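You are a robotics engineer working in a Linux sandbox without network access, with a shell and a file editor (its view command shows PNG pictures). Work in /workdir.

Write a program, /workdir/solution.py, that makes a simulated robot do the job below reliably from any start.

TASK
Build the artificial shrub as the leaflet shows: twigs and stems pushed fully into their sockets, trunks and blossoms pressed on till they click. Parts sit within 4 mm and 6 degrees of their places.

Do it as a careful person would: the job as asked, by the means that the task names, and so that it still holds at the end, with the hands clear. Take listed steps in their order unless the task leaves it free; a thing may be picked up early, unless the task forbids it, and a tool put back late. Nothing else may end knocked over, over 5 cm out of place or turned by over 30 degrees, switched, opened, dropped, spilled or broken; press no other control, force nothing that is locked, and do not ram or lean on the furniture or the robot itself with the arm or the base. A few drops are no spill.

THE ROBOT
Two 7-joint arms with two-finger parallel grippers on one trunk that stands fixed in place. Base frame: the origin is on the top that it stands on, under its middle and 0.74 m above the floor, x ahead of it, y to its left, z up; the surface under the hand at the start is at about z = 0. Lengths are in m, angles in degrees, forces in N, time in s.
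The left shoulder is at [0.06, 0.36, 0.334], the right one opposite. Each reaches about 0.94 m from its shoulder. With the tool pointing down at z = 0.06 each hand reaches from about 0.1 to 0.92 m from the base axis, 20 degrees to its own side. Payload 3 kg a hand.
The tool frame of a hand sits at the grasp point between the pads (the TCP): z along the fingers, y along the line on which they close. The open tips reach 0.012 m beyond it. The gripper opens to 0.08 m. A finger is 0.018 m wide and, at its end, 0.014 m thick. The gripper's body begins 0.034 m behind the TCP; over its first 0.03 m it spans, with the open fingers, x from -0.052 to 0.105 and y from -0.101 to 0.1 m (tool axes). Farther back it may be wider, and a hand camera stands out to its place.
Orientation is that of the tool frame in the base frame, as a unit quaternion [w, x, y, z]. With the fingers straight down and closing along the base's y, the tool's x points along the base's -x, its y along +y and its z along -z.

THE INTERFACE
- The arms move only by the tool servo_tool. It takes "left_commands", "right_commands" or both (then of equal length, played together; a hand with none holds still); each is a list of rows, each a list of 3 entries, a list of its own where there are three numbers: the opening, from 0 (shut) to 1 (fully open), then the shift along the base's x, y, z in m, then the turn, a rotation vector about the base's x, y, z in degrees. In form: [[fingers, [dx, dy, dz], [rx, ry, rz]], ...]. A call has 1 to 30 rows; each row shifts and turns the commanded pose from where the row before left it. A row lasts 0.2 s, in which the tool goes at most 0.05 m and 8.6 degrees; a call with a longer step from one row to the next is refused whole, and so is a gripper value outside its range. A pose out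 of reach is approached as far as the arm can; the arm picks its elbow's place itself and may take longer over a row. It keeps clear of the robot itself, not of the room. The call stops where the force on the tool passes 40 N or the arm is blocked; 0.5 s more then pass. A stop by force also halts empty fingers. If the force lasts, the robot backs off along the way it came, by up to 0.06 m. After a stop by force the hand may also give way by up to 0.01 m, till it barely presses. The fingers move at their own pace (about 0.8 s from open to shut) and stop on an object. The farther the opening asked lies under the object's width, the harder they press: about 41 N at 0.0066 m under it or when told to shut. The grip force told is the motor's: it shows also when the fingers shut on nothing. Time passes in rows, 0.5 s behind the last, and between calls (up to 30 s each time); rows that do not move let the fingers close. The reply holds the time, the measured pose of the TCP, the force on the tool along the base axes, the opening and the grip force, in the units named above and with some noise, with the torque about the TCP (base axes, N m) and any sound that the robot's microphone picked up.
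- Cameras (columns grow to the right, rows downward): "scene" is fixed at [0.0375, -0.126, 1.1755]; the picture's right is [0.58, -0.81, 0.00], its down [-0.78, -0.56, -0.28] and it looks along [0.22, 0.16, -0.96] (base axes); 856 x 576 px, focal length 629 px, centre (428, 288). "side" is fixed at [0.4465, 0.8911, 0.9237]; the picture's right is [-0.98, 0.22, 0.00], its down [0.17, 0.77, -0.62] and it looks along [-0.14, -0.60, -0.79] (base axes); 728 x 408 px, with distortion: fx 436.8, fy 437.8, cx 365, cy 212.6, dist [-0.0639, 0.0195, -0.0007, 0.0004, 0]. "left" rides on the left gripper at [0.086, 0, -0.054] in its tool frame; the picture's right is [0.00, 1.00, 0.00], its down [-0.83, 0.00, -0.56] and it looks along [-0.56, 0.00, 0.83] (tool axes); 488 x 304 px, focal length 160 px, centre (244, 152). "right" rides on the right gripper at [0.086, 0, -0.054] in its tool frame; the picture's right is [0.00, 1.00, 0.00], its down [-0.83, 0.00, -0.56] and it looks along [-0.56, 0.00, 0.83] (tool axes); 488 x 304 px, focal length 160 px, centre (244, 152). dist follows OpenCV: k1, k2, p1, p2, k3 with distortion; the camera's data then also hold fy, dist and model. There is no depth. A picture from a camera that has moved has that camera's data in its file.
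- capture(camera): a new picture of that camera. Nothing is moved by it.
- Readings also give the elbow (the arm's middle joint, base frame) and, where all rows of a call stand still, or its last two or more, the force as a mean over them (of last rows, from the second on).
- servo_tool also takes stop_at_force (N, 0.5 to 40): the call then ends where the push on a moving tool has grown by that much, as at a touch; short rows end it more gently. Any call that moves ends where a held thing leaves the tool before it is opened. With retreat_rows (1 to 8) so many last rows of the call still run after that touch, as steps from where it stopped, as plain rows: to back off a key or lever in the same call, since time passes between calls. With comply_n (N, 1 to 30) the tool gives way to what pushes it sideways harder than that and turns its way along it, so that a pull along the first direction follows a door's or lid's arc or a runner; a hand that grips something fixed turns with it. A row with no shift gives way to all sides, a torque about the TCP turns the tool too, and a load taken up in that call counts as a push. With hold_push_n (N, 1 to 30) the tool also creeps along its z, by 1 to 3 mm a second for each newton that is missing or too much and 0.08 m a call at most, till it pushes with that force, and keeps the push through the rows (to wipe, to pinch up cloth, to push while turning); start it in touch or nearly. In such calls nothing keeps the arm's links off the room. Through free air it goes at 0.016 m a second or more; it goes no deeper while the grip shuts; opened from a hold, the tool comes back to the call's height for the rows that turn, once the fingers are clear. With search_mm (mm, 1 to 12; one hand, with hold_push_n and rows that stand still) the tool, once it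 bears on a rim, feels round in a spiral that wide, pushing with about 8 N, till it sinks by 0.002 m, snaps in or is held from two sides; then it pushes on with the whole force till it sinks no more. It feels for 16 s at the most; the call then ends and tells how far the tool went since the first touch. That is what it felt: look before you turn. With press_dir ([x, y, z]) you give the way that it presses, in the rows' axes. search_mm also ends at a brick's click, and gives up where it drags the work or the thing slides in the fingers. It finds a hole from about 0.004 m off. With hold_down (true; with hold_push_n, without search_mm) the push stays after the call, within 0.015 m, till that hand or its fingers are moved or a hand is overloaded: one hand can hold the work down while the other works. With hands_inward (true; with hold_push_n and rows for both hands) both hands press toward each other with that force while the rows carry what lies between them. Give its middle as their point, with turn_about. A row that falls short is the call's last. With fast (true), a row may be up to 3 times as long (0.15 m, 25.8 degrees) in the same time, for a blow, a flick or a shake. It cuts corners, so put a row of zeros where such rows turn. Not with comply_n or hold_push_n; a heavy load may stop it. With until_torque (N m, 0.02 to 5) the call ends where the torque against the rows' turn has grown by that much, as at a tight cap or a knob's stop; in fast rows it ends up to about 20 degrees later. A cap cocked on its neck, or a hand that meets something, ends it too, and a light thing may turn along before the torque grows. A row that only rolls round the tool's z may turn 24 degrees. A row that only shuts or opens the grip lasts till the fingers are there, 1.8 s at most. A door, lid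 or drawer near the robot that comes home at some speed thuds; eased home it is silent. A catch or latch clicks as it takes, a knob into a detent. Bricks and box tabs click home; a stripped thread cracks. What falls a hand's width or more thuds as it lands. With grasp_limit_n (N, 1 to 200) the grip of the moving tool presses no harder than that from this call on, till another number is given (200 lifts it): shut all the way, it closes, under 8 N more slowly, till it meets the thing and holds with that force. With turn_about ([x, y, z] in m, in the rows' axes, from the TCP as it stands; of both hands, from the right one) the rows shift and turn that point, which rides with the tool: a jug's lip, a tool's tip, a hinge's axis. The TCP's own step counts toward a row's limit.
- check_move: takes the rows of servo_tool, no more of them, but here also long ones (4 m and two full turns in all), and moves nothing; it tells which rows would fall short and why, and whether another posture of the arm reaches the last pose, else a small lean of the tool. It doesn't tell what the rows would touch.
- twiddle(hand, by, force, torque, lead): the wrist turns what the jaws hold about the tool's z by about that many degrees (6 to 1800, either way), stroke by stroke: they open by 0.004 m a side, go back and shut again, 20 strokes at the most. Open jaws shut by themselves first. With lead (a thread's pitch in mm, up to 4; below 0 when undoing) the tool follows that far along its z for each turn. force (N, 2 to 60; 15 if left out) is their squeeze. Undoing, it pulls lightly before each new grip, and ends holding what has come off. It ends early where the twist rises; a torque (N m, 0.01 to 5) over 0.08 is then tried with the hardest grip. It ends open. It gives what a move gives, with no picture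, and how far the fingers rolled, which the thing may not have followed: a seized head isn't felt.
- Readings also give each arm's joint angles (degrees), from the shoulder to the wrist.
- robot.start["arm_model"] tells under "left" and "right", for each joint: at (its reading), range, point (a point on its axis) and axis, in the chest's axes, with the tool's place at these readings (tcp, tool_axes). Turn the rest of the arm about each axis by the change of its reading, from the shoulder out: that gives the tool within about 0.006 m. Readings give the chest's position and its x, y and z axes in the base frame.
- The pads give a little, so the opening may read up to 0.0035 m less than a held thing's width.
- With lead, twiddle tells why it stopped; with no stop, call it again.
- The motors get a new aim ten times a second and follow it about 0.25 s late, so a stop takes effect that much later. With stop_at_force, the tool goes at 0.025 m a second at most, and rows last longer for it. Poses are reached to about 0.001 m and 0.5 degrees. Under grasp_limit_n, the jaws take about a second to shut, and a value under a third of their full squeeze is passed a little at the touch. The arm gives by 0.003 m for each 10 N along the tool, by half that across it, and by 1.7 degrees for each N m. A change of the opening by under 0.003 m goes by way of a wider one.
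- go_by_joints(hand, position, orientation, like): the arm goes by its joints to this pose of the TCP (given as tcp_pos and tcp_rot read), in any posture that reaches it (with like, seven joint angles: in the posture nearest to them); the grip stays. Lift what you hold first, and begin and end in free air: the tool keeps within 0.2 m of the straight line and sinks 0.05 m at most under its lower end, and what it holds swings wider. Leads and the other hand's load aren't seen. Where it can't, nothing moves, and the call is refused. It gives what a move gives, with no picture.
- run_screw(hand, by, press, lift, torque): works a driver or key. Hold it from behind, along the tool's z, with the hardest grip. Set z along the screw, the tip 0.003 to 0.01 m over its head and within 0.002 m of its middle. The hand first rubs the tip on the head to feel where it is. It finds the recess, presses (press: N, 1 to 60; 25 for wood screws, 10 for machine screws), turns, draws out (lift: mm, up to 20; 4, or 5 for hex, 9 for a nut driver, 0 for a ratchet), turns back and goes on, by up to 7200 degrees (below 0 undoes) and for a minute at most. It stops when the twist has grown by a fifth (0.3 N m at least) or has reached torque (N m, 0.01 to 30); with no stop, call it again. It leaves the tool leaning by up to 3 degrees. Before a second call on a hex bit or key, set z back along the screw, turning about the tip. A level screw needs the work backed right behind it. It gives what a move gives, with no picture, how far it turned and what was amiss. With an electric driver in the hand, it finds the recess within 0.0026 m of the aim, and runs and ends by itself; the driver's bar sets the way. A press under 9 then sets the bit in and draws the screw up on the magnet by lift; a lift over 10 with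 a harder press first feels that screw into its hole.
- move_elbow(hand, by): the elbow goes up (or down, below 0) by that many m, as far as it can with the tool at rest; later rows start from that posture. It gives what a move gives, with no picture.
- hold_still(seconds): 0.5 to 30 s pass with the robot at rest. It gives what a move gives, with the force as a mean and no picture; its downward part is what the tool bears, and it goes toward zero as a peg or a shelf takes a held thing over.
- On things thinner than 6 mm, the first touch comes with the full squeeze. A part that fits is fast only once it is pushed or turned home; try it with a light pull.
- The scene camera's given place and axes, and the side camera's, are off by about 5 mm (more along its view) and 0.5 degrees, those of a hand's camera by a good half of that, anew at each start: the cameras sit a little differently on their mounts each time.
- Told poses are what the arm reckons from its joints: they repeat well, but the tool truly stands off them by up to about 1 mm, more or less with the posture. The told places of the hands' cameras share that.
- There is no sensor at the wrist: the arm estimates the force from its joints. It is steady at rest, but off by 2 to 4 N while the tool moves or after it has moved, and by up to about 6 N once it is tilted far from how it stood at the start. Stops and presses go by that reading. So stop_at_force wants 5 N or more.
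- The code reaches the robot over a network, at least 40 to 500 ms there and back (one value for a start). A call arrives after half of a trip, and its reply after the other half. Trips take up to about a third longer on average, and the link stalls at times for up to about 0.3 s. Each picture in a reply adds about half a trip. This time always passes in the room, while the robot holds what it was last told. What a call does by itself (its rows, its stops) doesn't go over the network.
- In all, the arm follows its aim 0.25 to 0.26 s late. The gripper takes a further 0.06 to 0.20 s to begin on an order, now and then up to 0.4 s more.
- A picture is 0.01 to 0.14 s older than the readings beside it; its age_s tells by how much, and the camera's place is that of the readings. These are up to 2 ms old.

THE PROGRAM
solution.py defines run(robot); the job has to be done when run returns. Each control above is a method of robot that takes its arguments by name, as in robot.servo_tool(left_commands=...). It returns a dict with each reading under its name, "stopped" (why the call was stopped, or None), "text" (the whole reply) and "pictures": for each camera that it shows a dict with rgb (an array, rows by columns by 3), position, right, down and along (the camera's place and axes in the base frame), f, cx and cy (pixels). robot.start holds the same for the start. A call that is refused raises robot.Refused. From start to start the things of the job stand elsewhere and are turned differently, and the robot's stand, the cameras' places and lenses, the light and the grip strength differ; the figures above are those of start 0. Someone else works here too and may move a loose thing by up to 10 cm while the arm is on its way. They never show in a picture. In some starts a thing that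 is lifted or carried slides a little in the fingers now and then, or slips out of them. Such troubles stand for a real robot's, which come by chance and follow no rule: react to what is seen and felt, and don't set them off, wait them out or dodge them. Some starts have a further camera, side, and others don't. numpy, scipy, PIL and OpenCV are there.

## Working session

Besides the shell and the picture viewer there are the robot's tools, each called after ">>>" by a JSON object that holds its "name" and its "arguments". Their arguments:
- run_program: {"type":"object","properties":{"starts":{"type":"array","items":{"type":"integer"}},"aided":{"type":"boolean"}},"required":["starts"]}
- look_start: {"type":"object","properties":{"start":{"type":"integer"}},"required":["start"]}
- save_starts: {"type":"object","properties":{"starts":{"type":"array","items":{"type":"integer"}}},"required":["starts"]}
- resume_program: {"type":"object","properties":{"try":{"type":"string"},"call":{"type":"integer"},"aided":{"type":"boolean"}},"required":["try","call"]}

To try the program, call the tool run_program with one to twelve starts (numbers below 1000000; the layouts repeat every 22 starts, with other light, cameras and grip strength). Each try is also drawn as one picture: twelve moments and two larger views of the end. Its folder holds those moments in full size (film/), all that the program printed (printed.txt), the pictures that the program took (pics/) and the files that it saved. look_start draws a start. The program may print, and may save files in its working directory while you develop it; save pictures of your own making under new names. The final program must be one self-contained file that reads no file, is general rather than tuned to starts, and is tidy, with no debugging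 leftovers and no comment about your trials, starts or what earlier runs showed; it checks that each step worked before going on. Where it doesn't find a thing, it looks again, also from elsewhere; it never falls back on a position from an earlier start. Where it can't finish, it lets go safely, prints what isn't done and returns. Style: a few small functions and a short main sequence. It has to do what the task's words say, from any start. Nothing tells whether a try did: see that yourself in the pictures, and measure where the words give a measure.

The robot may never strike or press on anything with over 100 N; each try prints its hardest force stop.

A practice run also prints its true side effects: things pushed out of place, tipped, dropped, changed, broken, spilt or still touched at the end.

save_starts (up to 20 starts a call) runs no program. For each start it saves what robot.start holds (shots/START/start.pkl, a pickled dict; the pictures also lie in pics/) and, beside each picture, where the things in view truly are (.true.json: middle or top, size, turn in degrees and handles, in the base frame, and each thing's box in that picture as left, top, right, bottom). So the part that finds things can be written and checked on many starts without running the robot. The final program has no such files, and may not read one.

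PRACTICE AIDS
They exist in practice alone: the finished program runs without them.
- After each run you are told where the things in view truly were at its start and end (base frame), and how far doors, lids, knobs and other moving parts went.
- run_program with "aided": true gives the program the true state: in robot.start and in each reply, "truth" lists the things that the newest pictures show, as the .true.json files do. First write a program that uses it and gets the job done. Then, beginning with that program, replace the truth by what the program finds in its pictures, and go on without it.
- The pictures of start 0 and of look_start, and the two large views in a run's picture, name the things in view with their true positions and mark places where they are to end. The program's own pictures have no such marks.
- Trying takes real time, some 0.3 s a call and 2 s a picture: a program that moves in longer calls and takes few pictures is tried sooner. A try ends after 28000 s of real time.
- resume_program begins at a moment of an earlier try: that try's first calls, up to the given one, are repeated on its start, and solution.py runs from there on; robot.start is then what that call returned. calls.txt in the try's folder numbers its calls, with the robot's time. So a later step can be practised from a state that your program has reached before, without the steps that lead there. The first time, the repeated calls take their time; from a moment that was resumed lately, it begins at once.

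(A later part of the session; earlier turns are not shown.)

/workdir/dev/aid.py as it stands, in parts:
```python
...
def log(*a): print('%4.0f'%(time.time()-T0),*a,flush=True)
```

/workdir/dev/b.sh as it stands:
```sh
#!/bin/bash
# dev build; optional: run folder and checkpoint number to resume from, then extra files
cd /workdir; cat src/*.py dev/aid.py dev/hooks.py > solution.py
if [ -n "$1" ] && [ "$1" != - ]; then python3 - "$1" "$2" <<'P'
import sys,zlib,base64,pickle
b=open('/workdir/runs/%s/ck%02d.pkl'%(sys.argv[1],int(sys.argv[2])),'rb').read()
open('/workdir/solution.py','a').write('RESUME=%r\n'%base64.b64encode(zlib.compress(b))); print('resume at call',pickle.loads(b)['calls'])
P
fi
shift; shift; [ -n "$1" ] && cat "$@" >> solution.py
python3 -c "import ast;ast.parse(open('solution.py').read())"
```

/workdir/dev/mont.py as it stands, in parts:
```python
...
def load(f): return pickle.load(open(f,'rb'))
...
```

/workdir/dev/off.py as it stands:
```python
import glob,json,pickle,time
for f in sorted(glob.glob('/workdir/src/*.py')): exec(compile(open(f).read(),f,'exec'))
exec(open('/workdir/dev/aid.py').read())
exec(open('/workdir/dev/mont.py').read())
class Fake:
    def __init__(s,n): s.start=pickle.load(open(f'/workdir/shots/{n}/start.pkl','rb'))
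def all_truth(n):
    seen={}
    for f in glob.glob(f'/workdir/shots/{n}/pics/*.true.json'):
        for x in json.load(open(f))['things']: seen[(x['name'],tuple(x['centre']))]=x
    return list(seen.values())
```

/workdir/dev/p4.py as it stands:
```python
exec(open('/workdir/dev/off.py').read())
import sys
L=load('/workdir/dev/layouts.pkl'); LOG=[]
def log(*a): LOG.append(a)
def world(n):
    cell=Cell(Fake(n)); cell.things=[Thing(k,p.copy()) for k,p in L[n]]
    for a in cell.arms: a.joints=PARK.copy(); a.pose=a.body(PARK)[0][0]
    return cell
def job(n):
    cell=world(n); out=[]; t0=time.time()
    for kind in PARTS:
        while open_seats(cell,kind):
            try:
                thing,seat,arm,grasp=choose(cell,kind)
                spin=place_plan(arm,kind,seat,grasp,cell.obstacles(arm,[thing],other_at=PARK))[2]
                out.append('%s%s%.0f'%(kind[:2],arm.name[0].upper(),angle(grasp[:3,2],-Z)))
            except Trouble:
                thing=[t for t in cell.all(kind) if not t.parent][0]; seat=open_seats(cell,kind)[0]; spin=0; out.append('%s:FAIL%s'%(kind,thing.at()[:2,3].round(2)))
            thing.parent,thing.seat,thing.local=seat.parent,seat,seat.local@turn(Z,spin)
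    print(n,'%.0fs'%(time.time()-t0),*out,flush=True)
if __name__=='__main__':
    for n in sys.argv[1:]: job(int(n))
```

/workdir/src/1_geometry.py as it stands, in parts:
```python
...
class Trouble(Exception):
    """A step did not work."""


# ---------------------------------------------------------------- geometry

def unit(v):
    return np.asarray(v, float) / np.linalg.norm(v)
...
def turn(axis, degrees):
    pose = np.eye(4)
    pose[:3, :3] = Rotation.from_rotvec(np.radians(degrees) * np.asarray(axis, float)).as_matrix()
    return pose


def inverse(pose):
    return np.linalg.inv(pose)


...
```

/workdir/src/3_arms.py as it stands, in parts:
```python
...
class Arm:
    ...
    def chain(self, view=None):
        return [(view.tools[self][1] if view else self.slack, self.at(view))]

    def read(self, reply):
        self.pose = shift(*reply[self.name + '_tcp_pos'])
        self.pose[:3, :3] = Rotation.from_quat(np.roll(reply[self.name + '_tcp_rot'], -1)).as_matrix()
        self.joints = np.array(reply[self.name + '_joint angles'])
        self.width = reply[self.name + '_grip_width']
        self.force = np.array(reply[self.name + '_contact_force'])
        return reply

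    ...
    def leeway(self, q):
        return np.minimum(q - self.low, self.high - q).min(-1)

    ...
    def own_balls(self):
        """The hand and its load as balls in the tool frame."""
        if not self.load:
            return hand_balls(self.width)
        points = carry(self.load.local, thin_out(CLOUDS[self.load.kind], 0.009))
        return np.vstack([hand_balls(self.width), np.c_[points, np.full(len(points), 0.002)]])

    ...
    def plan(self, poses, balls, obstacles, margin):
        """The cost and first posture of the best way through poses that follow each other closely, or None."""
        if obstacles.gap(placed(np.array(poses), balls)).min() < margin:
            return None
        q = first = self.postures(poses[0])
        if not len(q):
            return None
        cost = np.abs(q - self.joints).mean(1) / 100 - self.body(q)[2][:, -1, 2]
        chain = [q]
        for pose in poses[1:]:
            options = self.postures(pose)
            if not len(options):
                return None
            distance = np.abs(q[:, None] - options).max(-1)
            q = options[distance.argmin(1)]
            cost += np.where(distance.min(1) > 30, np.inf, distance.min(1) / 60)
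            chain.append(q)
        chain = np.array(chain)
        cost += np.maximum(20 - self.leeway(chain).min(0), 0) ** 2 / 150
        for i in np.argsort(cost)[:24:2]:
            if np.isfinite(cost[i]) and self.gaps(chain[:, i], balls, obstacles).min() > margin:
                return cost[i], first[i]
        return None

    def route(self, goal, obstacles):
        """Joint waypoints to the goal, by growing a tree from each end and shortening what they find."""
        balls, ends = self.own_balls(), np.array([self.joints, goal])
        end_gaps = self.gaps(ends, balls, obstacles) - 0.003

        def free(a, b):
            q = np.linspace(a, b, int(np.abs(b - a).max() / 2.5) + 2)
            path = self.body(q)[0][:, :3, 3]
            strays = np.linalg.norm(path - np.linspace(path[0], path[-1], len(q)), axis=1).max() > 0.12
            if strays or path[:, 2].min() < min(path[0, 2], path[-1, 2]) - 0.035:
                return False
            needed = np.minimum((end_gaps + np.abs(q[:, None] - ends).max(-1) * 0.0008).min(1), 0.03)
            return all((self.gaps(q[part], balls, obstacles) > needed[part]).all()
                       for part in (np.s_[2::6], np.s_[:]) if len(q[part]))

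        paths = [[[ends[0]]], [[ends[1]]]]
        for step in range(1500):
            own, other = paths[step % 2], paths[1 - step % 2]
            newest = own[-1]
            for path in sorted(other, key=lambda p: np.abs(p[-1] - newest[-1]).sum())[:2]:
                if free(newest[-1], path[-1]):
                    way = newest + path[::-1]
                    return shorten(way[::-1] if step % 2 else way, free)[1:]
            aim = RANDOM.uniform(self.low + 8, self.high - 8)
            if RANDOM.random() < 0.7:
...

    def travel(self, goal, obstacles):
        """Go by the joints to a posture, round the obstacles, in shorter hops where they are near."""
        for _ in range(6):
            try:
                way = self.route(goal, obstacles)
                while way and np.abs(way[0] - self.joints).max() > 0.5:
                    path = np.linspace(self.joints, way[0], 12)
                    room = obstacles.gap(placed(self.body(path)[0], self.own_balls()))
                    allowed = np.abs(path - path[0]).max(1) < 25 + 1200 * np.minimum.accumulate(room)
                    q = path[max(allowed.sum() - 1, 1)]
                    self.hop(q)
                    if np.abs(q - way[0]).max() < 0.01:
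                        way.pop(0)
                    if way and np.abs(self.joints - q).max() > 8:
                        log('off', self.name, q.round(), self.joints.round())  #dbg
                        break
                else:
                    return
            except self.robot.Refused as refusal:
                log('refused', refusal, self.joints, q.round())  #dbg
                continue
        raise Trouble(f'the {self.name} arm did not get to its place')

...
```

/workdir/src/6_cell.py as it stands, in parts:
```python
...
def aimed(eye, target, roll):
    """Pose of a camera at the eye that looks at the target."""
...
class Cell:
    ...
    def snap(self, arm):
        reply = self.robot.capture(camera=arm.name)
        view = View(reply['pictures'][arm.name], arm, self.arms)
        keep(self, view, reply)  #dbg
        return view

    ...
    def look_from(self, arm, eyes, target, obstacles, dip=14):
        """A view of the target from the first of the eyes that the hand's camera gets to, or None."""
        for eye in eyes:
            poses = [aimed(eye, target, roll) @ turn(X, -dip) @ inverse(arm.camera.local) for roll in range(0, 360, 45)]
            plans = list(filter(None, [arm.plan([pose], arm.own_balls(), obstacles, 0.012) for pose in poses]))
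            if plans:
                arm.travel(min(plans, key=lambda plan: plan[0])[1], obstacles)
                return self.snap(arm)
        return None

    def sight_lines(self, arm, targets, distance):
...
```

View /workdir/start0/pics/000_scene.png

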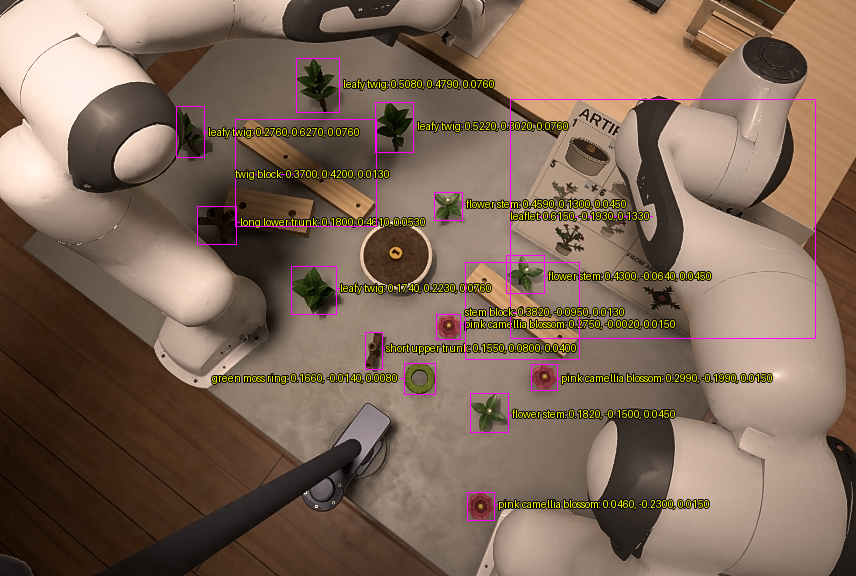

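```bash
cd /workdir; cat > tmp/h.py <<'E'
import pickle,glob,numpy as np
np.set_printoptions(precision=0,suppress=True,linewidth=200)
R=[]
for f in glob.glob('runs/025*/hops.pkl'): R+=pickle.load(open(f,'rb'))[0]
d=np.array([np.abs(r[3]-r[2]).max() for r in R]); print(len(R),np.percentile(d,[50,75,90,95,99,100]))
for i in np.argsort(-d)[:14]: print(R[i][0][0],R[i][1],R[i][2],R[i][3]-R[i][2])
E
python3 tmp/h.py; grep -n "refused" -B3 -A3 runs/024_start4/printed.txt | head -60; tail -30 runs/024_start9/printed.txt
```

```text
680 [ 2.  3.  5.  6.  9. 16.]
r [-64.   9. 111. 134. 117.  29. -27.] [-118.   68.  115.  156.  143.  -10. -163.] [  0.   1.   3.   2. -13.  -0.  16.]
r [ 101.   -9.  -44.  136.   21.   86. -148.] [ 113.   -0.  -57.  124.    6.   81. -129.] [-16.   0.  16.  -0.   0.   0.  -0.]
l [  21.    8.   42.  119. -129.   -1. -106.] [ 12.   2.  -0. 122. -48.  14. -90.] [-15.   0.  16.  -0.  -1.   0.   1.]
r [ 71. -71. -45. 150.   0.  62. -75.] [ 90. -71. -53. 140.  90.  -3. -90.] [-12.  13.   2.   1.   6.  15.   2.]
l [-10. -11.  -0. 136.  22.  75. -58.] [   2.   -1.   40.  123.   26.   91. -134.] [ 12.   0. -12.   0.  -0.  -0.   0.]
l [ -96.  -25.  137.   98.   34.   92. -120.] [-120.   -4.  135.  115.   -8.   88.   23.] [ 10.  -1. -10.   0.   1.  -0.  -1.]
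l [ 132.   44. -114.  150.   70.   59. -111.] [ 106.   50. -120.  163.  132.    8. -195.] [-3.  5.  4.  2. -5.  4.  9.]
r [ 84. -60. -22. 169. -55. 109.  97.] [112.   0. -65. 118.  -8.  66.  84.] [-9.  0.  9. -0.  0.  0.  0.]
r [ 97.  37. -66.  99.  56.  91. -18.] [ 116.    5.  -81.  120.  -18.   77. -187.] [-8. -3.  9.  0. -2.  0.  2.]
r [ 56. -68. -54. 159. -54.  80. 101.] [119.  -8. -50. 134.   5.  38.  93.] [-8.  1.  8. -0.  2.  0. -2.]
r [   9.   -8.   48.  130.  -54.   82. -112.] [ 12.   2.  56. 144.  54.  15. -55.] [ 8. -0. -8. -0.  0.  0.  0.]
l [ 33. -19.  20. 150. -31.  61.  21.] [  32.    1.   42.  140. -122.   12.  -15.] [ 8. -0. -8. -0. -0. -0.  0.]
r [-129.   13.  136.  140.   10.  103.   74.] [-102.   17.  139.  140.   57.   67.  -35.] [ 8.  2. -7.  0. -3. -3.  2.]
l [-22. -20.  40. 136.  54.  51.   2.] [-79. -30.  76. 143. 138. -16. -71.] [ 2.  1.  0.  2. -7. -0.  8.]
24-  86     settle ring [0.77]
25-  86   in hand [ 0.1  0.3 -0.8  1.   0.8 -2.5]
26-  86        lifted ring err [0.1 0.7 0.7] tilt 1/0 | 
27:  89 refused it found no way there; nothing moved [  26.5   11.2  -57.7  160.9 -139.7  -16.5  -16.9] [ 22.  -3. -48. 153. -78.   7. -46.]
28:  91 refused it found no way there; nothing moved [  28.5    9.6  -52.6  157.8 -129.7  -15.1  -13.2] [ 37.   3. -48. 154. -61.   6. -27.]
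29:  94 refused it found no way there; nothing moved [  62.9   -5.7  -49.5  142.4 -119.5   -9.6  -22.7] [ 67.  -3. -34. 150. -55.   8. -34.]
30:  95 refused it found no way there; nothing moved [  62.9   -5.7  -49.5  142.4 -119.5   -9.6  -22.7] [ 67.  -3. -34. 150. -55.   8. -34.]
31:  95 refused it found no way there; nothing moved [  62.9   -5.7  -49.5  142.4 -119.5   -9.6  -22.7] [ 67.  -3. -34. 150. -55.   8. -34.]
32:  96 refused it found no way there; nothing moved [  62.9   -5.7  -49.5  142.4 -119.5   -9.6  -22.7] [ 67.  -3. -34. 150. -55.   8. -34.]
33-Traceback (most recent call last):
34-  File "<frozen runpy>", line 203, in _run_module_as_main
35-  File "<frozen runpy>", line 88, in _run_code
 103 chose lower [0.257 0.344 0.   ] tilts (30, -30)
 107     settle lower [0.72]
 107        before grasp lower err [-0.1  0.2  0.6] tilt 0/0 | 
 109   width 0.0206
 111     settle lower [0.71]
 111   in hand [-0.5 -0.2  1.4 -0.6  0.4  0.1]
 111        lifted lower err [ 0.  -0.2  1.5] tilt 1/0 | 
 117   measured 0.52 [ 0.   0.7 57.4] tilt 0.3
 117        measured lower err [-0.5  0.1  1.4] tilt 0/0 | planter err [ 0.3 -0.2  0. ] tilt 0/0
Traceback (most recent call last):
  File "solution.py", line 1113, in run
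    put_in(cell, arm, seat)
    ~~~~~~^^^^^^^^^^^^^^^^^
  File "solution.py", line 1077, in put_in
    watched = watch(cell, arm, seat)
  File "solution.py", line 1049, in watch
    return cell.look_from(watcher, eyes, mouth, obstacles)
           ~~~~~~~~~~~~~~^^^^^^^^^^^^^^^^^^^^^^^^^^^^^^^^^
  File "solution.py", line 856, in look_from
    arm.travel(min(plans, key=lambda plan: plan[0])[1], obstacles)
    ~~~~~~~~~~^^^^^^^^^^^^^^^^^^^^^^^^^^^^^^^^^^^^^^^^^^^^^^^^^^^^
  File "solution.py", line 407, in travel
    way = self.route(goal, obstacles)
  File "solution.py", line 392, in route
    raise Trouble(f'no free way for the {self.name} arm')
<run_path>.Trouble: no free way for the left arm
```

```bash
cd /workdir; export OMP_NUM_THREADS=1 OPENBLAS_NUM_THREADS=1; (timeout 550 python3 dev/p4.py 0 1 2 3 4 5 6 7 8 9 10 > tmp/p4a.txt 2>&1 &  timeout 550 python3 dev/p4.py 11 12 13 14 15 16 17 18 19 20 21 > tmp/p4b.txt 2>&1; wait); cat tmp/p4a.txt tmp/p4b.txt
```

```text
0 17s riR0 lower:FAIL[0.18 0.46] twR15 twL0 twL0 twL30 upR0 stL45 stR0 stL15 blL15 blL0 blossom:FAIL[ 0.05 -0.23]
1 24s riR0 loR15 twR0 twL0 twL30 twL15 upR15 stL15 stL0 stR15 blR15 blL15 blL15
2 20s riR0 loR0 twR0 twR0 twR0 twL15 upL15 stR45 stR0 stem:FAIL[ 0.15 -0.21] blL0 blR0 blR15
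3 15s riR0 loL60 twR0 twL0 twR15 twL30 upL60 stL0 stL15 stR0 blR15 blL0 blR0
4 13s riR0 loR15 twR0 twR30 twL0 twL15 upL0 stL0 stL15 stR0 blL0 blR0 blR15
5 16s riL0 loR15 twL0 twR0 twL15 twL15 upL15 stR15 stL0 stR0 blL15 blR0 blR15
6 17s riR0 loR15 twR0 twR0 twL0 twR0 upR0 stR0 stR45 stR15 blossom:FAIL[ 0.17 -0.18] blossom:FAIL[ 0.44 -0.23] blossom:FAIL[ 0.22 -0.3 ]
7 18s riR0 lower:FAIL[0.16 0.5 ] twR0 twR30 twL0 twL30 upper:FAIL[0.44 0.2 ] stR0 stL0 stR0 blR15 blL0 blR15
8 17s riL0 loL45 twL0 twR0 twL0 twL30 upR0 stL60 stR0 stL15 blR45 blL0 blR45
9 18s riL0 loR15 twR0 twL0 twL15 twL30 upR15 stL0 stL0 stR45 blL15 blR0 blR15
10 27s riL15 loR0 twR0 twR0 twR15 twL15 upR15 stR0 stL0 stL30 blR0 blL15 blR0
11 18s riR15 loL30 twR0 twL0 twL0 twL30 upL0 stL60 stL0 stL0 blR0 blL0 blossom:FAIL[ 0.04 -0.09]
12 19s riR0 lower:FAIL[0.09 0.21] twR0 twL0 twL15 twL45 upR0 stL0 stL0 stL45 blR45 blL0 blL0
13 18s riR15 loL30 twL0 twR0 twL15 twL15 upper:FAIL[0.21 0.08] stR60 stL0 stR0 blL0 blL0 blR15
14 21s riR0 loR30 twL0 twR0 twL15 twL45 upR15 stR0 stL0 stL30 blR15 blL0 blR0
15 19s riR0 loL0 twR0 twR0 twR0 twL15 upR0 stR30 stR30 stR15 blR15 blossom:FAIL[ 0.21 -0.16] blossom:FAIL[ 0.18 -0.27]
16 28s riL0 loR0 twR0 twL0 twR15 twL30 upR0 stL0 stR0 stR30 blL15 blR15 blossom:FAIL[ 0.18 -0.42]
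17 15s riL0 loR0 twL0 twL0 twL0 twL30 upL0 stR0 stL0 stL15 blL15 blR45 blL15
18 36s riL15 loR15 twL0 twR0 twR15 twL15 upR0 stR15 stL0 stR0 blR0 blL30 blR15
19 31s riR0 loR15 twL0 twR0 twL60 twL15 upL0 stR0 stL0 stR0 blL0 blR0 blossom:FAIL[0.12 0.05]
20 20s riR0 lower:FAIL[0.15 0.16] twL0 twR0 twR0 twig:FAIL[0.35 0.29] upL0 stL15 stL15 stR15 blR0 blR0 blossom:FAIL[ 0.21 -0.25]
21 15s riL0 loR15 twL0 twR0 twL45 twL15 upR0 stL15 stL0 stR0 blR15 blL15 blossom:FAIL[ 0.28 -0.07]
```

```bash
cd /workdir; python3 - <<'E'
import re
p='src/6_cell.py'; s=open(p).read()
s=s.replace("""        for eye in eyes:
            poses = [aimed(eye, target, roll) @ turn(X, -dip) @ inverse(arm.camera.local) for roll in range(0, 360, 45)]
            plans = list(filter(None, [arm.plan([pose], arm.own_balls(), obstacles, 0.012) for pose in poses]))
            if plans:
                arm.travel(min(plans, key=lambda plan: plan[0])[1], obstacles)
                return self.snap(arm)
        return None
""","""        patience = 4
        for eye in eyes:
            poses = [aimed(eye, target, roll) @ turn(X, -dip) @ inverse(arm.camera.local) for roll in range(0, 360, 45)]
            plans = list(filter(None, [arm.plan([pose], arm.own_balls(), obstacles, 0.012) for pose in poses]))
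            if plans and patience:
                try:
                    arm.travel(min(plans, key=lambda plan: plan[0])[1], obstacles, effort=200)
                    return self.snap(arm)
                except NoWay as trouble:
                    log('  look:', trouble)  #dbg
                    patience -= 1
        return None
""")
open(p,'w').write(s)
p='src/1_geometry.py'; s=open(p).read()
s=s.replace('''    """A step did not work."""
''','''    """A step did not work."""


class NoWay(Trouble):
    """An arm found no way to a place."""
''')
open(p,'w').write(s)
p='src/3_arms.py'; s=open(p).read()
s=s.replace("def route(self, goal, obstacles):","def route(self, goal, obstacles, effort):").replace("for step in range(1500):","for step in range(effort):")
s=s.replace("raise Trouble(f'no free way","raise NoWay(f'no free way").replace("raise Trouble(f'the {self.name} arm did not","raise NoWay(f'the {self.name} arm did not")
s=s.replace("def travel(self, goal, obstacles):","def travel(self, goal, obstacles, effort=1500):").replace("self.route(goal, obstacles)","self.route(goal, obstacles, effort)")
s=s.replace("""        cost += np.maximum(20 - self.leeway(chain).min(0), 0) ** 2 / 150
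""","""        cost += np.maximum(20 - self.leeway(chain).min(0), 0) ** 2 / 150 + np.maximum(30 - chain[..., 5].min(0), 0) / 40
""")
open(p,'w').write(s)
E
bash dev/b.sh - -
```

```text
(no output)
```

>>> {"name": "run_program", "arguments": {"starts": [9,5,17,10], "aided": true}}

```text
start 9: the program crashed; ended at 712 s after 484 calls; force stops 0; side effects: none; picture: runs/026_start9/film.png
truly, at the start (base frame, m): green moss ring middle [0.453, -0.29, 0.008], turned 10.0 degrees; leafy twig middle [0.385, 0.488, 0.076], turned -146.0 degrees; leafy twig middle [0.551, 0.251, 0.076], turned 120.0 degrees; leafy twig middle [0.46, -0.06, 0.076], turned -94.0 degrees; leafy twig middle [0.37, 0.082, 0.086], turned -45.0 degrees; flower stem middle [0.212, -0.21, 0.045], turned -11.0 degrees; flower stem middle [0.356, -0.298, 0.055], turned -49.0 degrees; flower stem middle [0.135, -0.486, 0.045], turned 144.0 degrees; long lower trunk middle [0.257, 0.343, 0.053], turned -108.0 degrees; short upper trunk middle [0.144, 0.195, 0.04], turned 59.0 degrees; pink camellia blossom middle [0.166, 0.033, 0.015], turned 161.0 degrees; pink camellia blossom middle [0.165, -0.074, 0.015], turned -27.0 degrees; pink camellia blossom middle [0.452, -0.418, 0.015], turned 45.0 degrees; weighted white planter middle [0.32, -0.05, 0.04], turned -90.0 degrees; leaflet middle [0.607, -0.362, 0.133], turned -88.0 degrees; stem block middle [0.356, -0.298, 0.013], turned -94.0 degrees
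truly, at the end (base frame, m): green moss ring middle [0.32, -0.05, 0.074], turned 33.0 degrees; leafy twig middle [0.321, -0.136, 0.137], turned -11.0 degrees; leafy twig middle [0.243, -0.05, 0.179], turned 69.0 degrees; leafy twig middle [0.397, -0.05, 0.179], turned -111.0 degrees; leafy twig middle [0.32, 0.036, 0.136], turned 115.0 degrees; flower stem middle [0.32, -0.05, 0.253], turned 0.0 degrees; flower stem middle [0.395, -0.148, 0.017], turned -67.0 degrees; flower stem middle [0.32, -0.001, 0.214], turned 165.0 degrees; long lower trunk middle [0.32, -0.05, 0.111], turned -90.0 degrees; short upper trunk middle [0.32, -0.05, 0.188], turned 90.0 degrees; pink camellia blossom middle [0.166, 0.033, 0.015], turned 161.0 degrees; pink camellia blossom middle [0.165, -0.074, 0.015], turned -27.0 degrees; pink camellia blossom middle [0.452, -0.418, 0.015], turned 45.0 degrees; weighted white planter middle [0.32, -0.05, 0.04], turned -90.0 degrees; trunk block middle [0.24, 0.18, 0.015], turned -90.0 degrees; twig block middle [0.37, 0.22, 0.013], turned -90.0 degrees
6
 532 chose stem [ 0.134 -0.487  0.001] tilts (45, -45)
 540     settle stem [0.75]
 540        before grasp stem err [-0.1 -0.8  0.7] tilt 0/0 | 
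 543   width 0.0094
 545     settle stem [0.7]
 545   in hand [ 1.3  1.5 -1.   0.4 -0.7 -0. ]
 545        lifted stem err [ 1.6  0.1 -0.1] tilt 1/5 | 
 551   measured 0.66 [ 0.7  0.2 56.2] tilt 1.7
 551        measured stem err [ 1.1 -0.5  1.3] tilt 48/49 | upper err [ 0.2 -0.6  0.6] tilt 0/0
 553   look: no free way for the left arm
 554   look: no free way for the left arm
 556   look: no free way for the left arm
 562   watcher [0.1215 0.2283 0.0669]
 563   measured 0.67 [-0.1  0.4 33.7] tilt 1.0
 563        measured stem err [-0.2  0.   0.2] tilt 48/48 | upper err [-0.1 -0.7  0.7] tilt 0/0
 565   measured 0.67 [ 0.6  0.1 25.2] tilt 0.3
 565        measured stem err [0.1 0.7 0.4] tilt 48/48 | upper err [-0.4 -1.   0.8] tilt 0/0
 567   measured 0.66 [-0.4 -0.6 25.6] tilt 0.1
 567        measured stem err [0.7 0.1 1.6] tilt 48/48 | upper err [-0.5 -1.2  0.8] tilt 0/0
 570   measured 0.68 [ 0.3 -0.4 24.6] tilt 0.0
 570        measured stem err [0.6 0.  1.4] tilt 48/48 | upper err [-0.3 -1.   0.9] tilt 0/0
 572     at 21.9 F 1.4 [0.8 0.8 1.2] 
 574     at 19.1 F 1.3 [1.  1.3 0.5] 
 575     at 17.6 F 1.6 [1.  2.1 0.1] 
 577     at 9.2 F -1.0 [-0.7 -0.6 -0.8] 
 578     at 2.6 F 3.0 [0.  2.2 2. ] 
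 580     at 2.4 F 5.6 [0.3 4.1 3.8] 
 581   measured 0.64 [ 0.6 -0.5  2.6] tilt 0.6
 581        measured stem err [0.4 0.1 1.4] tilt 48/48 | upper err [-0.4 -0.8  0.9] tilt 0/0
 585   measured 0.64 [ 0.7 -0.7  2.6] tilt 1.8
 585        measured stem err [-0.2  0.3  1.3] tilt 50/50 | upper err [-0.2 -0.7  1. ] tilt 0/0
 585 CHECKPOINT 11 call 481
 586 chose blossom [ 0.165 -0.074  0.   ] tilts (15, -15)
Traceback (most recent call last):
  File "solution.py", line 1121, in run
    pick_up(cell, arm, thing, grasp)
    ~~~~~~~^^^^^^^^^^^^^^^^^^^^^^^^^
  File "solution.py", line 1027, in pick_up
    arm.travel(plan[1], cell.obstacles(arm))
    ~~~~~~~~~~^^^^^^^^^^^^^^^^^^^^^^^^^^^^^^
  File "solution.py", line 411, in travel
    way = self.route(goal, obstacles, effort)
  File "solution.py", line 396, in route
    raise NoWay(f'no free way for the {self.name} arm')
<run_path>.NoWay: no free way for the right arm

start 5: the program crashed; ended at 149 s after 80 calls; force stops 0; side effects: fc moss is still touched; picture: runs/026_start5/film.png
truly, at the start (base frame, m): green moss ring middle [0.277, -0.307, 0.008], turned -89.0 degrees; leafy twig middle [0.415, 0.569, 0.076], turned 68.0 degrees; leafy twig middle [0.369, 0.363, 0.086], turned -46.0 degrees; leafy twig middle [0.475, 0.238, 0.076], turned -164.0 degrees; leafy twig middle [0.257, 0.505, 0.076], turned -69.0 degrees; flower stem middle [0.491, 0.012, 0.045], turned 15.0 degrees; flower stem middle [0.131, -0.13, 0.045], turned 177.0 degrees; flower stem middle [0.394, -0.31, 0.045], turned -150.0 degrees; long lower trunk middle [0.176, 0.23, 0.053], turned -152.0 degrees; short upper trunk middle [0.142, 0.046, 0.04], turned -143.0 degrees; pink camellia blossom middle [0.166, -0.252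, 0.015], turned -59.0 degrees; pink camellia blossom middle [0.246, -0.067, 0.015], turned 114.0 degrees; pink camellia blossom middle [0.449, -0.13, 0.015], turned 89.0 degrees; leaflet middle [0.622, -0.275, 0.133], turned -89.0 degrees; stem block middle [0.364, -0.181, 0.013], turned -90.0 degrees
truly, at the end (base frame, m): green moss ring middle [0.485, -0.086, 0.233], turned -14.0 degrees; leafy twig middle [0.415, 0.569, 0.076], turned 68.0 degrees; leafy twig middle [0.369, 0.363, 0.086], turned -46.0 degrees; leafy twig middle [0.475, 0.238, 0.076], turned -164.0 degrees; leafy twig middle [0.257, 0.505, 0.076], turned -69.0 degrees; flower stem middle [0.491, 0.012, 0.045], turned 15.0 degrees; flower stem middle [0.131, -0.13, 0.045], turned 177.0 degrees; flower stem middle [0.394, -0.31, 0.045], turned -150.0 degrees; long lower trunk middle [0.176, 0.23, 0.053], turned -152.0 degrees; short upper trunk middle [0.142, 0.046, 0.04], turned -143.0 degrees; pink camellia blossom middle [0.166, -0.252, 0.015], turned -59.0 degrees; pink camellia blossom middle [0.246, -0.067, 0.015], turned 114.0 degrees; pink camellia blossom middle [0.449, -0.13, 0.015], turned 89.0 degrees; stem block middle [0.364, -0.181, 0.013], turned -90.0 degrees; leaflet middle [0.622, -0.275, 0.133], turned -89.0 degrees; weighted white planter middle [0.32, 0.05, 0.04], turned -90.0 degrees
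  40 calibrated 0.64
  49     settle stem [0.81 0.57]
  50     settle stem [0.79 0.56]
  52     settle twig [0.87 0.4  0.38]
  53     settle blossom [0.86 0.64]
  54     settle blossom [0.77 0.57]
  55     settle blossom [0.81 0.6 ]
  55     settle ring [0.82]
  55     settle twig [0.85 0.43 0.35]
  56     settle twig [0.31 0.73 0.13]
  57     settle twig [0.84 0.41 0.39]
  58     settle stem [0.75 0.56]
  65     settle lower [0.82 0.27]
  65     settle upper [0.82]
  79 off right [-17.   1.  -2. 115.  -8.  88.  23.] [ -6.   2. -13. 115.  -7.  88.  23.]
  97 calibrated 0.79
  98 slot 93.0910590006869
  98 slot 92.8265976664047
  98 CHECKPOINT 1 call 59
  98 things 18 missing []
  98 chose ring [ 0.277 -0.307  0.001] tilts (0,)
 106     settle ring [0.65]
 106        before grasp ring err [-0.3 -0.3  0.9] tilt 0/0 | 
 109   width 0.0547
 111     settle ring [0.72]
 111   in hand [ 0.1 -0.1  0.1 -1.1  0.5 -1.4]
 111        lifted ring err [ 0.3 -0.6  1.6] tilt 1/0 | 
 115 refused it found no way there; nothing moved [-28.5   5.5  67.6 153.8 134.5 -16.9   9.2] [-29. -18.  82. 145. 106.  16.   1.]
 116 refused it found no way there; nothing moved [-28.5   5.5  67.6 153.8 134.5 -16.9   9.2] [-40.  -4.  75. 140. 112.   2.  -3.]
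 119 refused it found no way there; nothing moved [-27.   -7.3  69.8 143.1 108.1   2.9  -1.6] [-43. -43. 104. 136.  60.  49.  13.]
 119 refused it found no way there; nothing moved [-27.   -7.3  69.8 143.1 108.1   2.9  -1.6] [-43. -43. 104. 136.  60.  49.  13.]
 120 refused it found no way there; nothing moved [-27.   -7.3  69.8 143.1 108.1   2.9  -1.6] [-43. -43. 104. 136.  60.  49.  13.]
 121 refused it found no way there; nothing moved [-27.   -7.3  69.8 143.1 108.1   2.9  -1.6] [-43. -43. 104. 136.  60.  49.  13.]
Traceback (most recent call last):
  File "solution.py", line 1122, in run
    put_in(cell, arm, seat)
    ~~~~~~^^^^^^^^^^^^^^^^^
  File "solution.py", line 1082, in put_in
    arm.travel(plan[1], obstacles)
    ~~~~~~~~~~^^^^^^^^^^^^^^^^^^^^
  File "solution.py", line 428, in travel
    raise NoWay(f'the {self.name} arm did not get to its place')
<run_path>.NoWay: the right arm did not get to its place

start 17: the program crashed; ended at 108 s after 69 calls; force stops 0; side effects: fc moss is still touched; picture: runs/026_start17/film.png
truly, at the start (base frame, m): green moss ring middle [0.139, -0.087, 0.008], turned 62.0 degrees; leafy twig middle [0.376, 0.613, 0.076], turned 3.0 degrees; leafy twig middle [0.584, 0.461, 0.076], turned -141.0 degrees; leafy twig middle [0.486, 0.338, 0.086], turned -64.0 degrees; leafy twig middle [0.457, 0.251, 0.086], turned -64.0 degrees; flower stem middle [0.178, 0.039, 0.045], turned 178.0 degrees; flower stem middle [0.412, -0.095, 0.045], turned -111.0 degrees; flower stem middle [0.411, -0.268, 0.045], turned 113.0 degrees; long lower trunk middle [0.14, 0.144, 0.053], turned 146.0 degrees; short upper trunk middle [0.21, 0.538, 0.04], turned -139.0 degrees; pink camellia blossom middle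 [0.275, -0.013, 0.015], turned -107.0 degrees; pink camellia blossom middle [0.287, -0.359, 0.015], turned 117.0 degrees; pink camellia blossom middle [0.066, -0.226, 0.015], turned 46.0 degrees; leaflet middle [0.585, -0.192, 0.133], turned -88.0 degrees; twig block middle [0.501, 0.382, 0.013], turned -109.0 degrees; stem block middle [0.356, -0.075, 0.013], turned -90.0 degrees
truly, at the end (base frame, m): green moss ring middle [0.139, -0.088, 0.069], turned 62.0 degrees; leafy twig middle [0.376, 0.613, 0.076], turned 3.0 degrees; leafy twig middle [0.584, 0.461, 0.076], turned -141.0 degrees; leafy twig middle [0.486, 0.338, 0.086], turned -64.0 degrees; leafy twig middle [0.457, 0.251, 0.086], turned -64.0 degrees; flower stem middle [0.178, 0.039, 0.045], turned 178.0 degrees; flower stem middle [0.412, -0.095, 0.045], turned -111.0 degrees; flower stem middle [0.411, -0.268, 0.045], turned 113.0 degrees; long lower trunk middle [0.14, 0.144, 0.053], turned 146.0 degrees; short upper trunk middle [0.21, 0.538, 0.04], turned -139.0 degrees; pink camellia blossom middle [0.275, -0.013, 0.015], turned -107.0 degrees; pink camellia blossom middle [0.287, -0.359, 0.015], turned 117.0 degrees; pink camellia blossom middle [0.066, -0.226, 0.015], turned 46.0 degrees; stem block middle [0.356, -0.075, 0.013], turned -90.0 degrees; weighted white planter middle [0.32, 0.15, 0.04], turned -90.0 degrees; leaflet middle [0.585, -0.192, 0.133], turned -88.0 degrees
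   2 off right [-48.   2.  11. 106.  35.  83.   3.] [-27.   2. -10. 106.  36.  84.   3.]
  30 calibrated 0.52
  37     settle twig [0.79 0.36 0.34]
  38     settle twig [0.74 0.33 0.34]
  40     settle twig [0.73 0.36 0.27]
  41     settle blossom [0.62 0.43]
  42     settle blossom [0.63 0.47]
  43     settle stem [0.66 0.45]
  43     settle ring [0.79]
  44     settle stem [0.69 0.49]
  45     settle blossom [0.6 0.4]
  45     settle twig [0.74 0.29 0.3 ]
  46     settle stem [0.65 0.44]
  57     settle lower [0.71 0.18]
  57     settle upper [0.62]
  85 calibrated 0.66
  86 slot -89.7821525426756
  86 slot -89.85643371050318
  86 CHECKPOINT 1 call 60
  86 things 18 missing []
  87 chose ring [ 0.138 -0.088  0.001] tilts (0,)
  91     settle ring [0.6]
  91        before grasp ring err [-0.1 -1.1  1. ] tilt 1/0 | 
  93   width 0.0543
  95     settle ring [0.58]
  95   in hand [ 0.4 -0.   1.   0.9 -2.5  1.9]
  95        lifted ring err [ 0.3 -0.9  1.6] tilt 2/0 | 
Traceback (most recent call last):
  File "solution.py", line 1122, in run
    put_in(cell, arm, seat)
    ~~~~~~^^^^^^^^^^^^^^^^^
  File "solution.py", line 1077, in put_in
    raise Trouble(f'the {thing.kind} cannot be brought to its place')
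<run_path>.Trouble: the ring cannot be brought to its place

start 10: the program crashed; ended at 241 s after 139 calls; force stops 0; side effects: none; picture: runs/026_start10/film.png
truly, at the start (base frame, m): green moss ring middle [0.208, -0.268, 0.008], turned 175.0 degrees; leafy twig middle [0.34, 0.342, 0.076], turned -133.0 degrees; leafy twig middle [0.517, 0.391, 0.076], turned 105.0 degrees; leafy twig middle [0.473, 0.24, 0.086], turned -41.0 degrees; leafy twig middle [0.479, 0.148, 0.086], turned -41.0 degrees; flower stem middle [0.238, -0.361, 0.045], turned -178.0 degrees; flower stem middle [0.497, -0.008, 0.045], turned -104.0 degrees; flower stem middle [0.129, -0.129, 0.045], turned -110.0 degrees; long lower trunk middle [0.179, 0.127, 0.053], turned -79.0 degrees; short upper trunk middle [0.137, 0.235, 0.04], turned 14.0 degrees; pink camellia blossom middle [0.255, -0.099, 0.015], turned 110.0 degrees; pink camellia blossom middle [0.177, -0.023, 0.015], turned -69.0 degrees; pink camellia blossom middle [0.406, -0.379, 0.015], turned -149.0 degrees; leaflet middle [0.614, -0.304, 0.133], turned -91.0 degrees; twig block middle [0.47, 0.286, 0.013], turned -86.0 degrees; stem block middle [0.36, -0.19, 0.013], turned -90.0 degrees
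truly, at the end (base frame, m): green moss ring middle [0.32, 0.05, 0.074], turned 115.0 degrees; leafy twig middle [0.34, 0.342, 0.076], turned -133.0 degrees; leafy twig middle [0.517, 0.391, 0.076], turned 105.0 degrees; leafy twig middle [0.473, 0.24, 0.086], turned -41.0 degrees; leafy twig middle [0.479, 0.148, 0.086], turned -41.0 degrees; flower stem middle [0.238, -0.361, 0.045], turned -178.0 degrees; flower stem middle [0.497, -0.008, 0.045], turned -104.0 degrees; flower stem middle [0.129, -0.129, 0.045], turned -110.0 degrees; long lower trunk middle [0.32, 0.05, 0.111], turned -90.0 degrees; short upper trunk middle [0.137, 0.235, 0.04], turned 14.0 degrees; pink camellia blossom middle [0.255, -0.099, 0.015], turned 110.0 degrees; pink camellia blossom middle [0.177, -0.023, 0.015], turned -69.0 degrees; pink camellia blossom middle [0.406, -0.379, 0.015], turned -149.0 degrees; weighted white planter middle [0.32, 0.05, 0.04], turned -90.0 degrees; stem block middle [0.36, -0.19, 0.013], turned -90.0 degrees; trunk block middle [0.204, 0.282, 0.015], turned -93.0 degrees
73]
 147        before grasp lower err [0.6 0.6 0.5] tilt 0/0 | 
 149   width 0.0207
 151     settle lower [0.59]
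 151   in hand [-0.1  1.  -0.3 -0.   0.1 -0.1]
 151        lifted lower err [-0.2  0.6  1. ] tilt 0/0 | 
 156   measured 0.56 [-0.1 -0.5 56.7] tilt 0.1
 156        measured lower err [-0.2  0.   0.7] tilt 0/0 | planter err [0.4 0.1 0. ] tilt 0/0
 160   look: no free way for the left arm
 174   watcher [ 0.1004 -0.1743  0.1688]
 175   measured 0.56 [-0.4 -0.3 34. ] tilt 0.3
 175        measured lower err [1.  1.1 1. ] tilt 0/0 | planter err [0.6 0.8 0. ] tilt 0/0
 177   measured 0.57 [-0.5 -0.2 26. ] tilt 0.3
 177        measured lower err [0.7 0.6 1. ] tilt 0/0 | planter err [0.6 0.8 0. ] tilt 0/0
 180   measured 0.58 [ 0.5  0.2 25.5] tilt 0.2
 180        measured lower err [0.3 1.2 0.5] tilt 0/0 | planter err [0.4 0.8 0. ] tilt 0/0
 182   measured 0.57 [ 0.3 -0.2 26.7] tilt 0.2
 182        measured lower err [0.6 0.9 0.7] tilt 0/0 | planter err [0.3 0.8 0. ] tilt 0/0
 186     at 22.0 F -1.6 [ 0.9  0.2 -1.6] 
 187     at 20.2 F -1.5 [ 0.8  0.1 -1.5] 
 188     at 18.4 F 0.3 [ 0.2 -1.1  0.3] 
 189     at 10.5 F -1.2 [ 1.7 -0.4 -1.2] 
 191     at 2.2 F -0.5 [ 0.4 -1.4 -0.5] 
 192       reply servo_tool heard: snap
 192     at 1.1 F -1.9 [ 0.  -2.1 -1.9] heard: snap
 194   measured 0.55 [-0.1 -0.4  0.6] tilt 0.3
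 194        measured lower err [0.3 0.8 0.6] tilt 0/0 | planter err [0.1 0.8 0. ] tilt 0/0
 196   measured 0.53 [-0.6 -0.3  0.9] tilt 0.2
 196        measured lower err [0.6 0.3 0.9] tilt 0/0 | planter err [0.4 0.8 0. ] tilt 0/0
 197 CHECKPOINT 3 call 139
 198 chose twig [0.479 0.148 0.01 ] tilts (0,)
Traceback (most recent call last):
  File "solution.py", line 1121, in run
    pick_up(cell, arm, thing, grasp)
    ~~~~~~~^^^^^^^^^^^^^^^^^^^^^^^^^
  File "solution.py", line 1024, in pick_up
    cell.park(cell.other(arm))
    ~~~~~~~~~^^^^^^^^^^^^^^^^^
  File "solution.py", line 852, in park
    arm.travel(PARK, self.obstacles(arm, floor=floor))
    ~~~~~~~~~~^^^^^^^^^^^^^^^^^^^^^^^^^^^^^^^^^^^^^^^^
  File "solution.py", line 411, in travel
    way = self.route(goal, obstacles, effort)
  File "solution.py", line 396, in route
    raise NoWay(f'no free way for the {self.name} arm')
<run_path>.NoWay: no free way for the right arm
```

```bash
cd /workdir; grep -v "settle\|err \[" runs/026_start9/printed.txt | sed -n 10,260p | cut -c1-110 | awk '/ at [0-9-]/{printf " %s:%s", $3,$5; next} {printf "\n%s", $0}' | head -190
```

```text
 109   in hand [ 0.5 -0.1  1.2  1.2 -0.4 -2.1]
 115   measured 0.48 [ 0.4  0.8 47.7] tilt 1.2
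 121   watcher [ 0.0948 -0.0808  0.2309]
 121   measured 0.48 [ 0.1 -0.1 25.9] tilt 0.3
 123   measured 0.48 [ 0.1  0.  17.5] tilt 2.2 14.2:-0.5 12.0:-0.3 10.3:0.3 6.2:0.7 2.2:0.9 1.0:0.7 0.2:1.9 0.1:3.9 0.1:7.0
 134   measured 0.50 [0.2 0.2 0.4] tilt 0.4
 137   measured 0.48 [-0.  -0.6  1.7] tilt 1.4
 137 CHECKPOINT 2 call 104
 138 chose lower [0.257 0.344 0.   ] tilts (15, -15)
 149   width 0.0206
 151   in hand [ 0.1  0.2  0.5  0.2 -0.  -0.4]
 156   measured 0.58 [ 0.2  0.4 56.8] tilt 0.1
 159   look: no free way for the left arm
 160   look: no free way for the left arm
 162   look: no free way for the left arm
 163   look: no free way for the left arm
 169   watcher None
 176   measured 0.58 [ 0.1 -0.5 33.4] tilt 0.1
 177   measured 0.58 [-0.3  0.  26.4] tilt 0.1 22.0:0.8 20.3:-0.4 18.3:-0.5 9.7:-0.9 2.2:-0.7 1.6:0.5 1.5:2.6
 189       reply servo_tool heard: snap 0.6:4.9
 190   measured 0.59 [0.4 0.  0.3] tilt 0.3
 192   measured 0.56 [ 0.1 -0.2  0.2] tilt 0.1
 192 CHECKPOINT 3 call 140
 194 chose twig [ 0.461 -0.06   0.   ] tilts (0,)
 198   width 0.0216
 200   in hand [ 0.2  0.4  1.2  0.  -0.1  0. ]
 206   measured 0.52 [ 1.9  0.3 57.4] tilt 0.6
 209   look: no free way for the left arm
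 211   look: no free way for the left arm
 213   look: no free way for the left arm
 223   watcher [0.1099 0.1606 0.0526]
 224   measured 0.54 [ 0.3 -0.7 32.1] tilt 1.0
 226   measured 0.55 [-1.2  0.7 25.8] tilt 0.6
 228   measured 0.55 [ 0.2  0.3 24.6] tilt 0.4 20.9:1.2 19.7:1.7 17.7:0.6 9.2:0.1 2.1:-0.2 1.8:3.1 1.7:4.8
 237   measured 0.54 [0.3 0.6 2.3] tilt 0.4
 240   measured 0.57 [-0.2  0.6  2.4] tilt 2.7
 240 CHECKPOINT 4 call 181
 243 chose twig [0.37  0.082 0.01 ] tilts (0,)
 253   width 0.0224
 255   in hand [-0.4 -0.2 -0.4 -0.4  0.2  0.2]
 268   measured 0.65 [ 1.5 -0.5 56.7] tilt 0.7
 273   watcher [-0.064  -0.0914  0.1511]
 273   measured 0.61 [-0.4 -0.4 33.9] tilt 0.3
 275   measured 0.59 [-0.8  0.3 25.2] tilt 0.2
 277   measured 0.58 [ 0.3  0.2 25.7] tilt 0.1 21.5:0.3 19.2:-0.1 16.8:1.0 9.9:1.2 1.9:1.6 1.9:3.4 1.7:4.9
 286   measured 0.57 [0.2 0.3 1.8] tilt 0.3
 289   measured 0.59 [-0.3  0.1  2.1] tilt 3.3
 289 CHECKPOINT 5 call 228
 291 chose twig [0.552 0.252 0.   ] tilts (15, -15)
 301   width 0.0224
 303   in hand [-0.  -0.8 -0.3  0.3 -0.   0.3]
 312   measured 0.59 [ 2.7  4.  57.7] tilt 1.8
 319   watcher [0.0103 0.1515 0.1245]
 320   measured 0.61 [ 0.2 -0.7 33.1] tilt 0.1
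 322   measured 0.62 [ 0.   0.4 26.3] tilt 0.3 21.0:1.0 18.9:0.7 17.1:0.3 9.6:0.4 2.5:0.6 2.0:3.5 2.0:3.5 1.7:6.9
 332   measured 0.62 [-0.2  0.   2.1] tilt 0.5
 336   measured 0.64 [-0.4  0.2  2.5] tilt 2.6
 336 CHECKPOINT 6 call 273
 336 chose twig [0.385 0.489 0.   ] tilts (30, -30)
 345   width 0.0222
 347   in hand [-1.7  1.7  0.8  0.6  0.6 -0.9]
 358   measured 0.58 [ 0.1 -0.7 57.5] tilt 0.1
 359   look: no free way for the right arm
 360   look: no free way for the right arm
 361   look: no free way for the right arm
 362   look: no free way for the right arm
 365   watcher None
 369   measured 0.59 [ 0.   0.  34.2] tilt 0.1
 370   measured 0.59 [ 0.6 -0.2 24.3] tilt 0.3
 371   measured 0.59 [-0.1  1.6 24.8] tilt 0.2
 373   measured 0.59 [-0.4  0.3 24.9] tilt 0.6 21.1:0.6 18.6:0.1 16.7:0.2 9.3:0.9 1.2:1.5 0.3:1.8 0.2:3.5 0.0:4.3
 382   measured 0.56 [-0.4  0.1  1.3] tilt 0.4
 385   measured 0.58 [0.1 0.7 0.7] tilt 1.9
 385 CHECKPOINT 7 call 314
 386 chose upper [0.143 0.196 0.   ] tilts (0,)
 396   width 0.0152
 399   in hand [ 1.3  0.3  0.9 -0.1 -0.9  0.6]
 404   measured 0.60 [-1.6 -1.6 52.9] tilt 0.3
 411   watcher [0.133  0.1106 0.0939]
 412   measured 0.60 [-0.4  0.1 28.5] tilt 0.2
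 414   measured 0.60 [ 1.6  0.6 16.9] tilt 0.3
 416   measured 0.58 [ 0.1  0.5 20.5] tilt 0.3
 419   measured 0.59 [-0.5 -0.5 20. ] tilt 0.3 16.3:-1.9 13.9:-2.6 12.2:-0.7 7.5:-0.1 2.0:-1.8 1.6:0.4
 431       reply servo_tool heard: snap 0.5:-0.5
 432   measured 0.59 [-0.7  0.4  0. ] tilt 0.8
 435   measured 0.61 [-0.4 -0.1  0.1] tilt 0.1
 435 CHECKPOINT 8 call 362
 436 chose stem [ 0.211 -0.211  0.001] tilts (0,)
 446   width 0.0096
 448   in hand [-0.4 -0.6 -0.8 -0.4  0.1  0.2]
 459   measured 0.57 [ 0.8 -0.5 56.6] tilt 0.2
 464   watcher [ 0.0871 -0.1502  0.0985]
 465   measured 0.58 [ 0.3  0.4 33. ] tilt 0.3
 467   measured 0.59 [-0.4 -0.1 26.6] tilt 0.2
 469   measured 0.58 [ 0.1 -0.9 25.2] tilt 0.5
 472   measured 0.57 [ 0.6  0.2 25.1] tilt 0.2 20.9:1.1 19.3:2.0 17.3:1.4 9.3:1.5 2.5:2.9 2.5:3.8 2.5:5.7
 483   measured 0.57 [ 0.2 -1.1  2.4] tilt 0.3
 487   measured 0.54 [-0.3 -0.4  1.9] tilt 0.7
 487 CHECKPOINT 9 call 408
 488 chose stem [ 0.356 -0.298  0.011] tilts (0,)
 497   width 0.01
 500   in hand [-0.8 -0.   1.4 -0.   0.4  0.7]
 504   measured 0.65 [-0.9  0.7 56.2] tilt 0.3
 509   look: no free way for the right arm
 511   look: no free way for the right arm
 512   look: no free way for the right arm
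 514   look: no free way for the right arm
 514   watcher None
 519   measured 0.66 [ 0.4 -0.8 34.1] tilt 0.6
 521   measured 0.65 [-0.2 -0.2 25.3] tilt 0.3 22.5:3.8 22.4:6.2
 527   measured 0.57 [ 2.   2.5 23.1] tilt 2.3
 531   measured 0.35 [ 2.   2.8 23.3] tilt 2.2
 531 CHECKPOINT 10 call 436
 532 chose stem [ 0.134 -0.487  0.001] tilts (45, -45)
 543   width 0.0094
 545   in hand [ 1.3  1.5 -1.   0.4 -0.7 -0. ]
 551   measured 0.66 [ 0.7  0.2 56.2] tilt 1.7
 553   look: no free way for the left arm
 554   look: no free way for the left arm
 556   look: no free way for the left arm
 562   watcher [0.1215 0.2283 0.0669]
 563   measured 0.67 [-0.1  0.4 33.7] tilt 1.0
 565   measured 0.67 [ 0.6  0.1 25.2] tilt 0.3
 567   measured 0.66 [-0.4 -0.6 25.6] tilt 0.1
 570   measured 0.68 [ 0.3 -0.4 24.6] tilt 0.0 21.9:1.4 19.1:1.3 17.6:1.6 9.2:-1.0 2.6:3.0 2.4:5.6
 581   measured 0.64 [ 0.6 -0.5  2.6] tilt 0.6
 585   measured 0.64 [ 0.7 -0.7  2.6] tilt 1.8
 585 CHECKPOINT 11 call 481
 586 chose blossom [ 0.165 -0.074  0.   ] tilts (15, -15)
Traceback (most recent call last):
  File "solution.py", line 1121, in run
    pick_up(cell, arm, thing, grasp)
    ~~~~~~~^^^^^^^^^^^^^^^^^^^^^^^^^
  File "solution.py", line 1027, in pick_up
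    arm.travel(plan[1], cell.obstacles(arm))
    ~~~~~~~~~~^^^^^^^^^^^^^^^^^^^^^^^^^^^^^^
  File "solution.py", line 411, in travel
    way = self.route(goal, obstacles, effort)
  File "solution.py", line 396, in route
    raise NoWay(f'no free way for the {self.name} arm')
<run_path>.NoWay: no free way for the right arm
```

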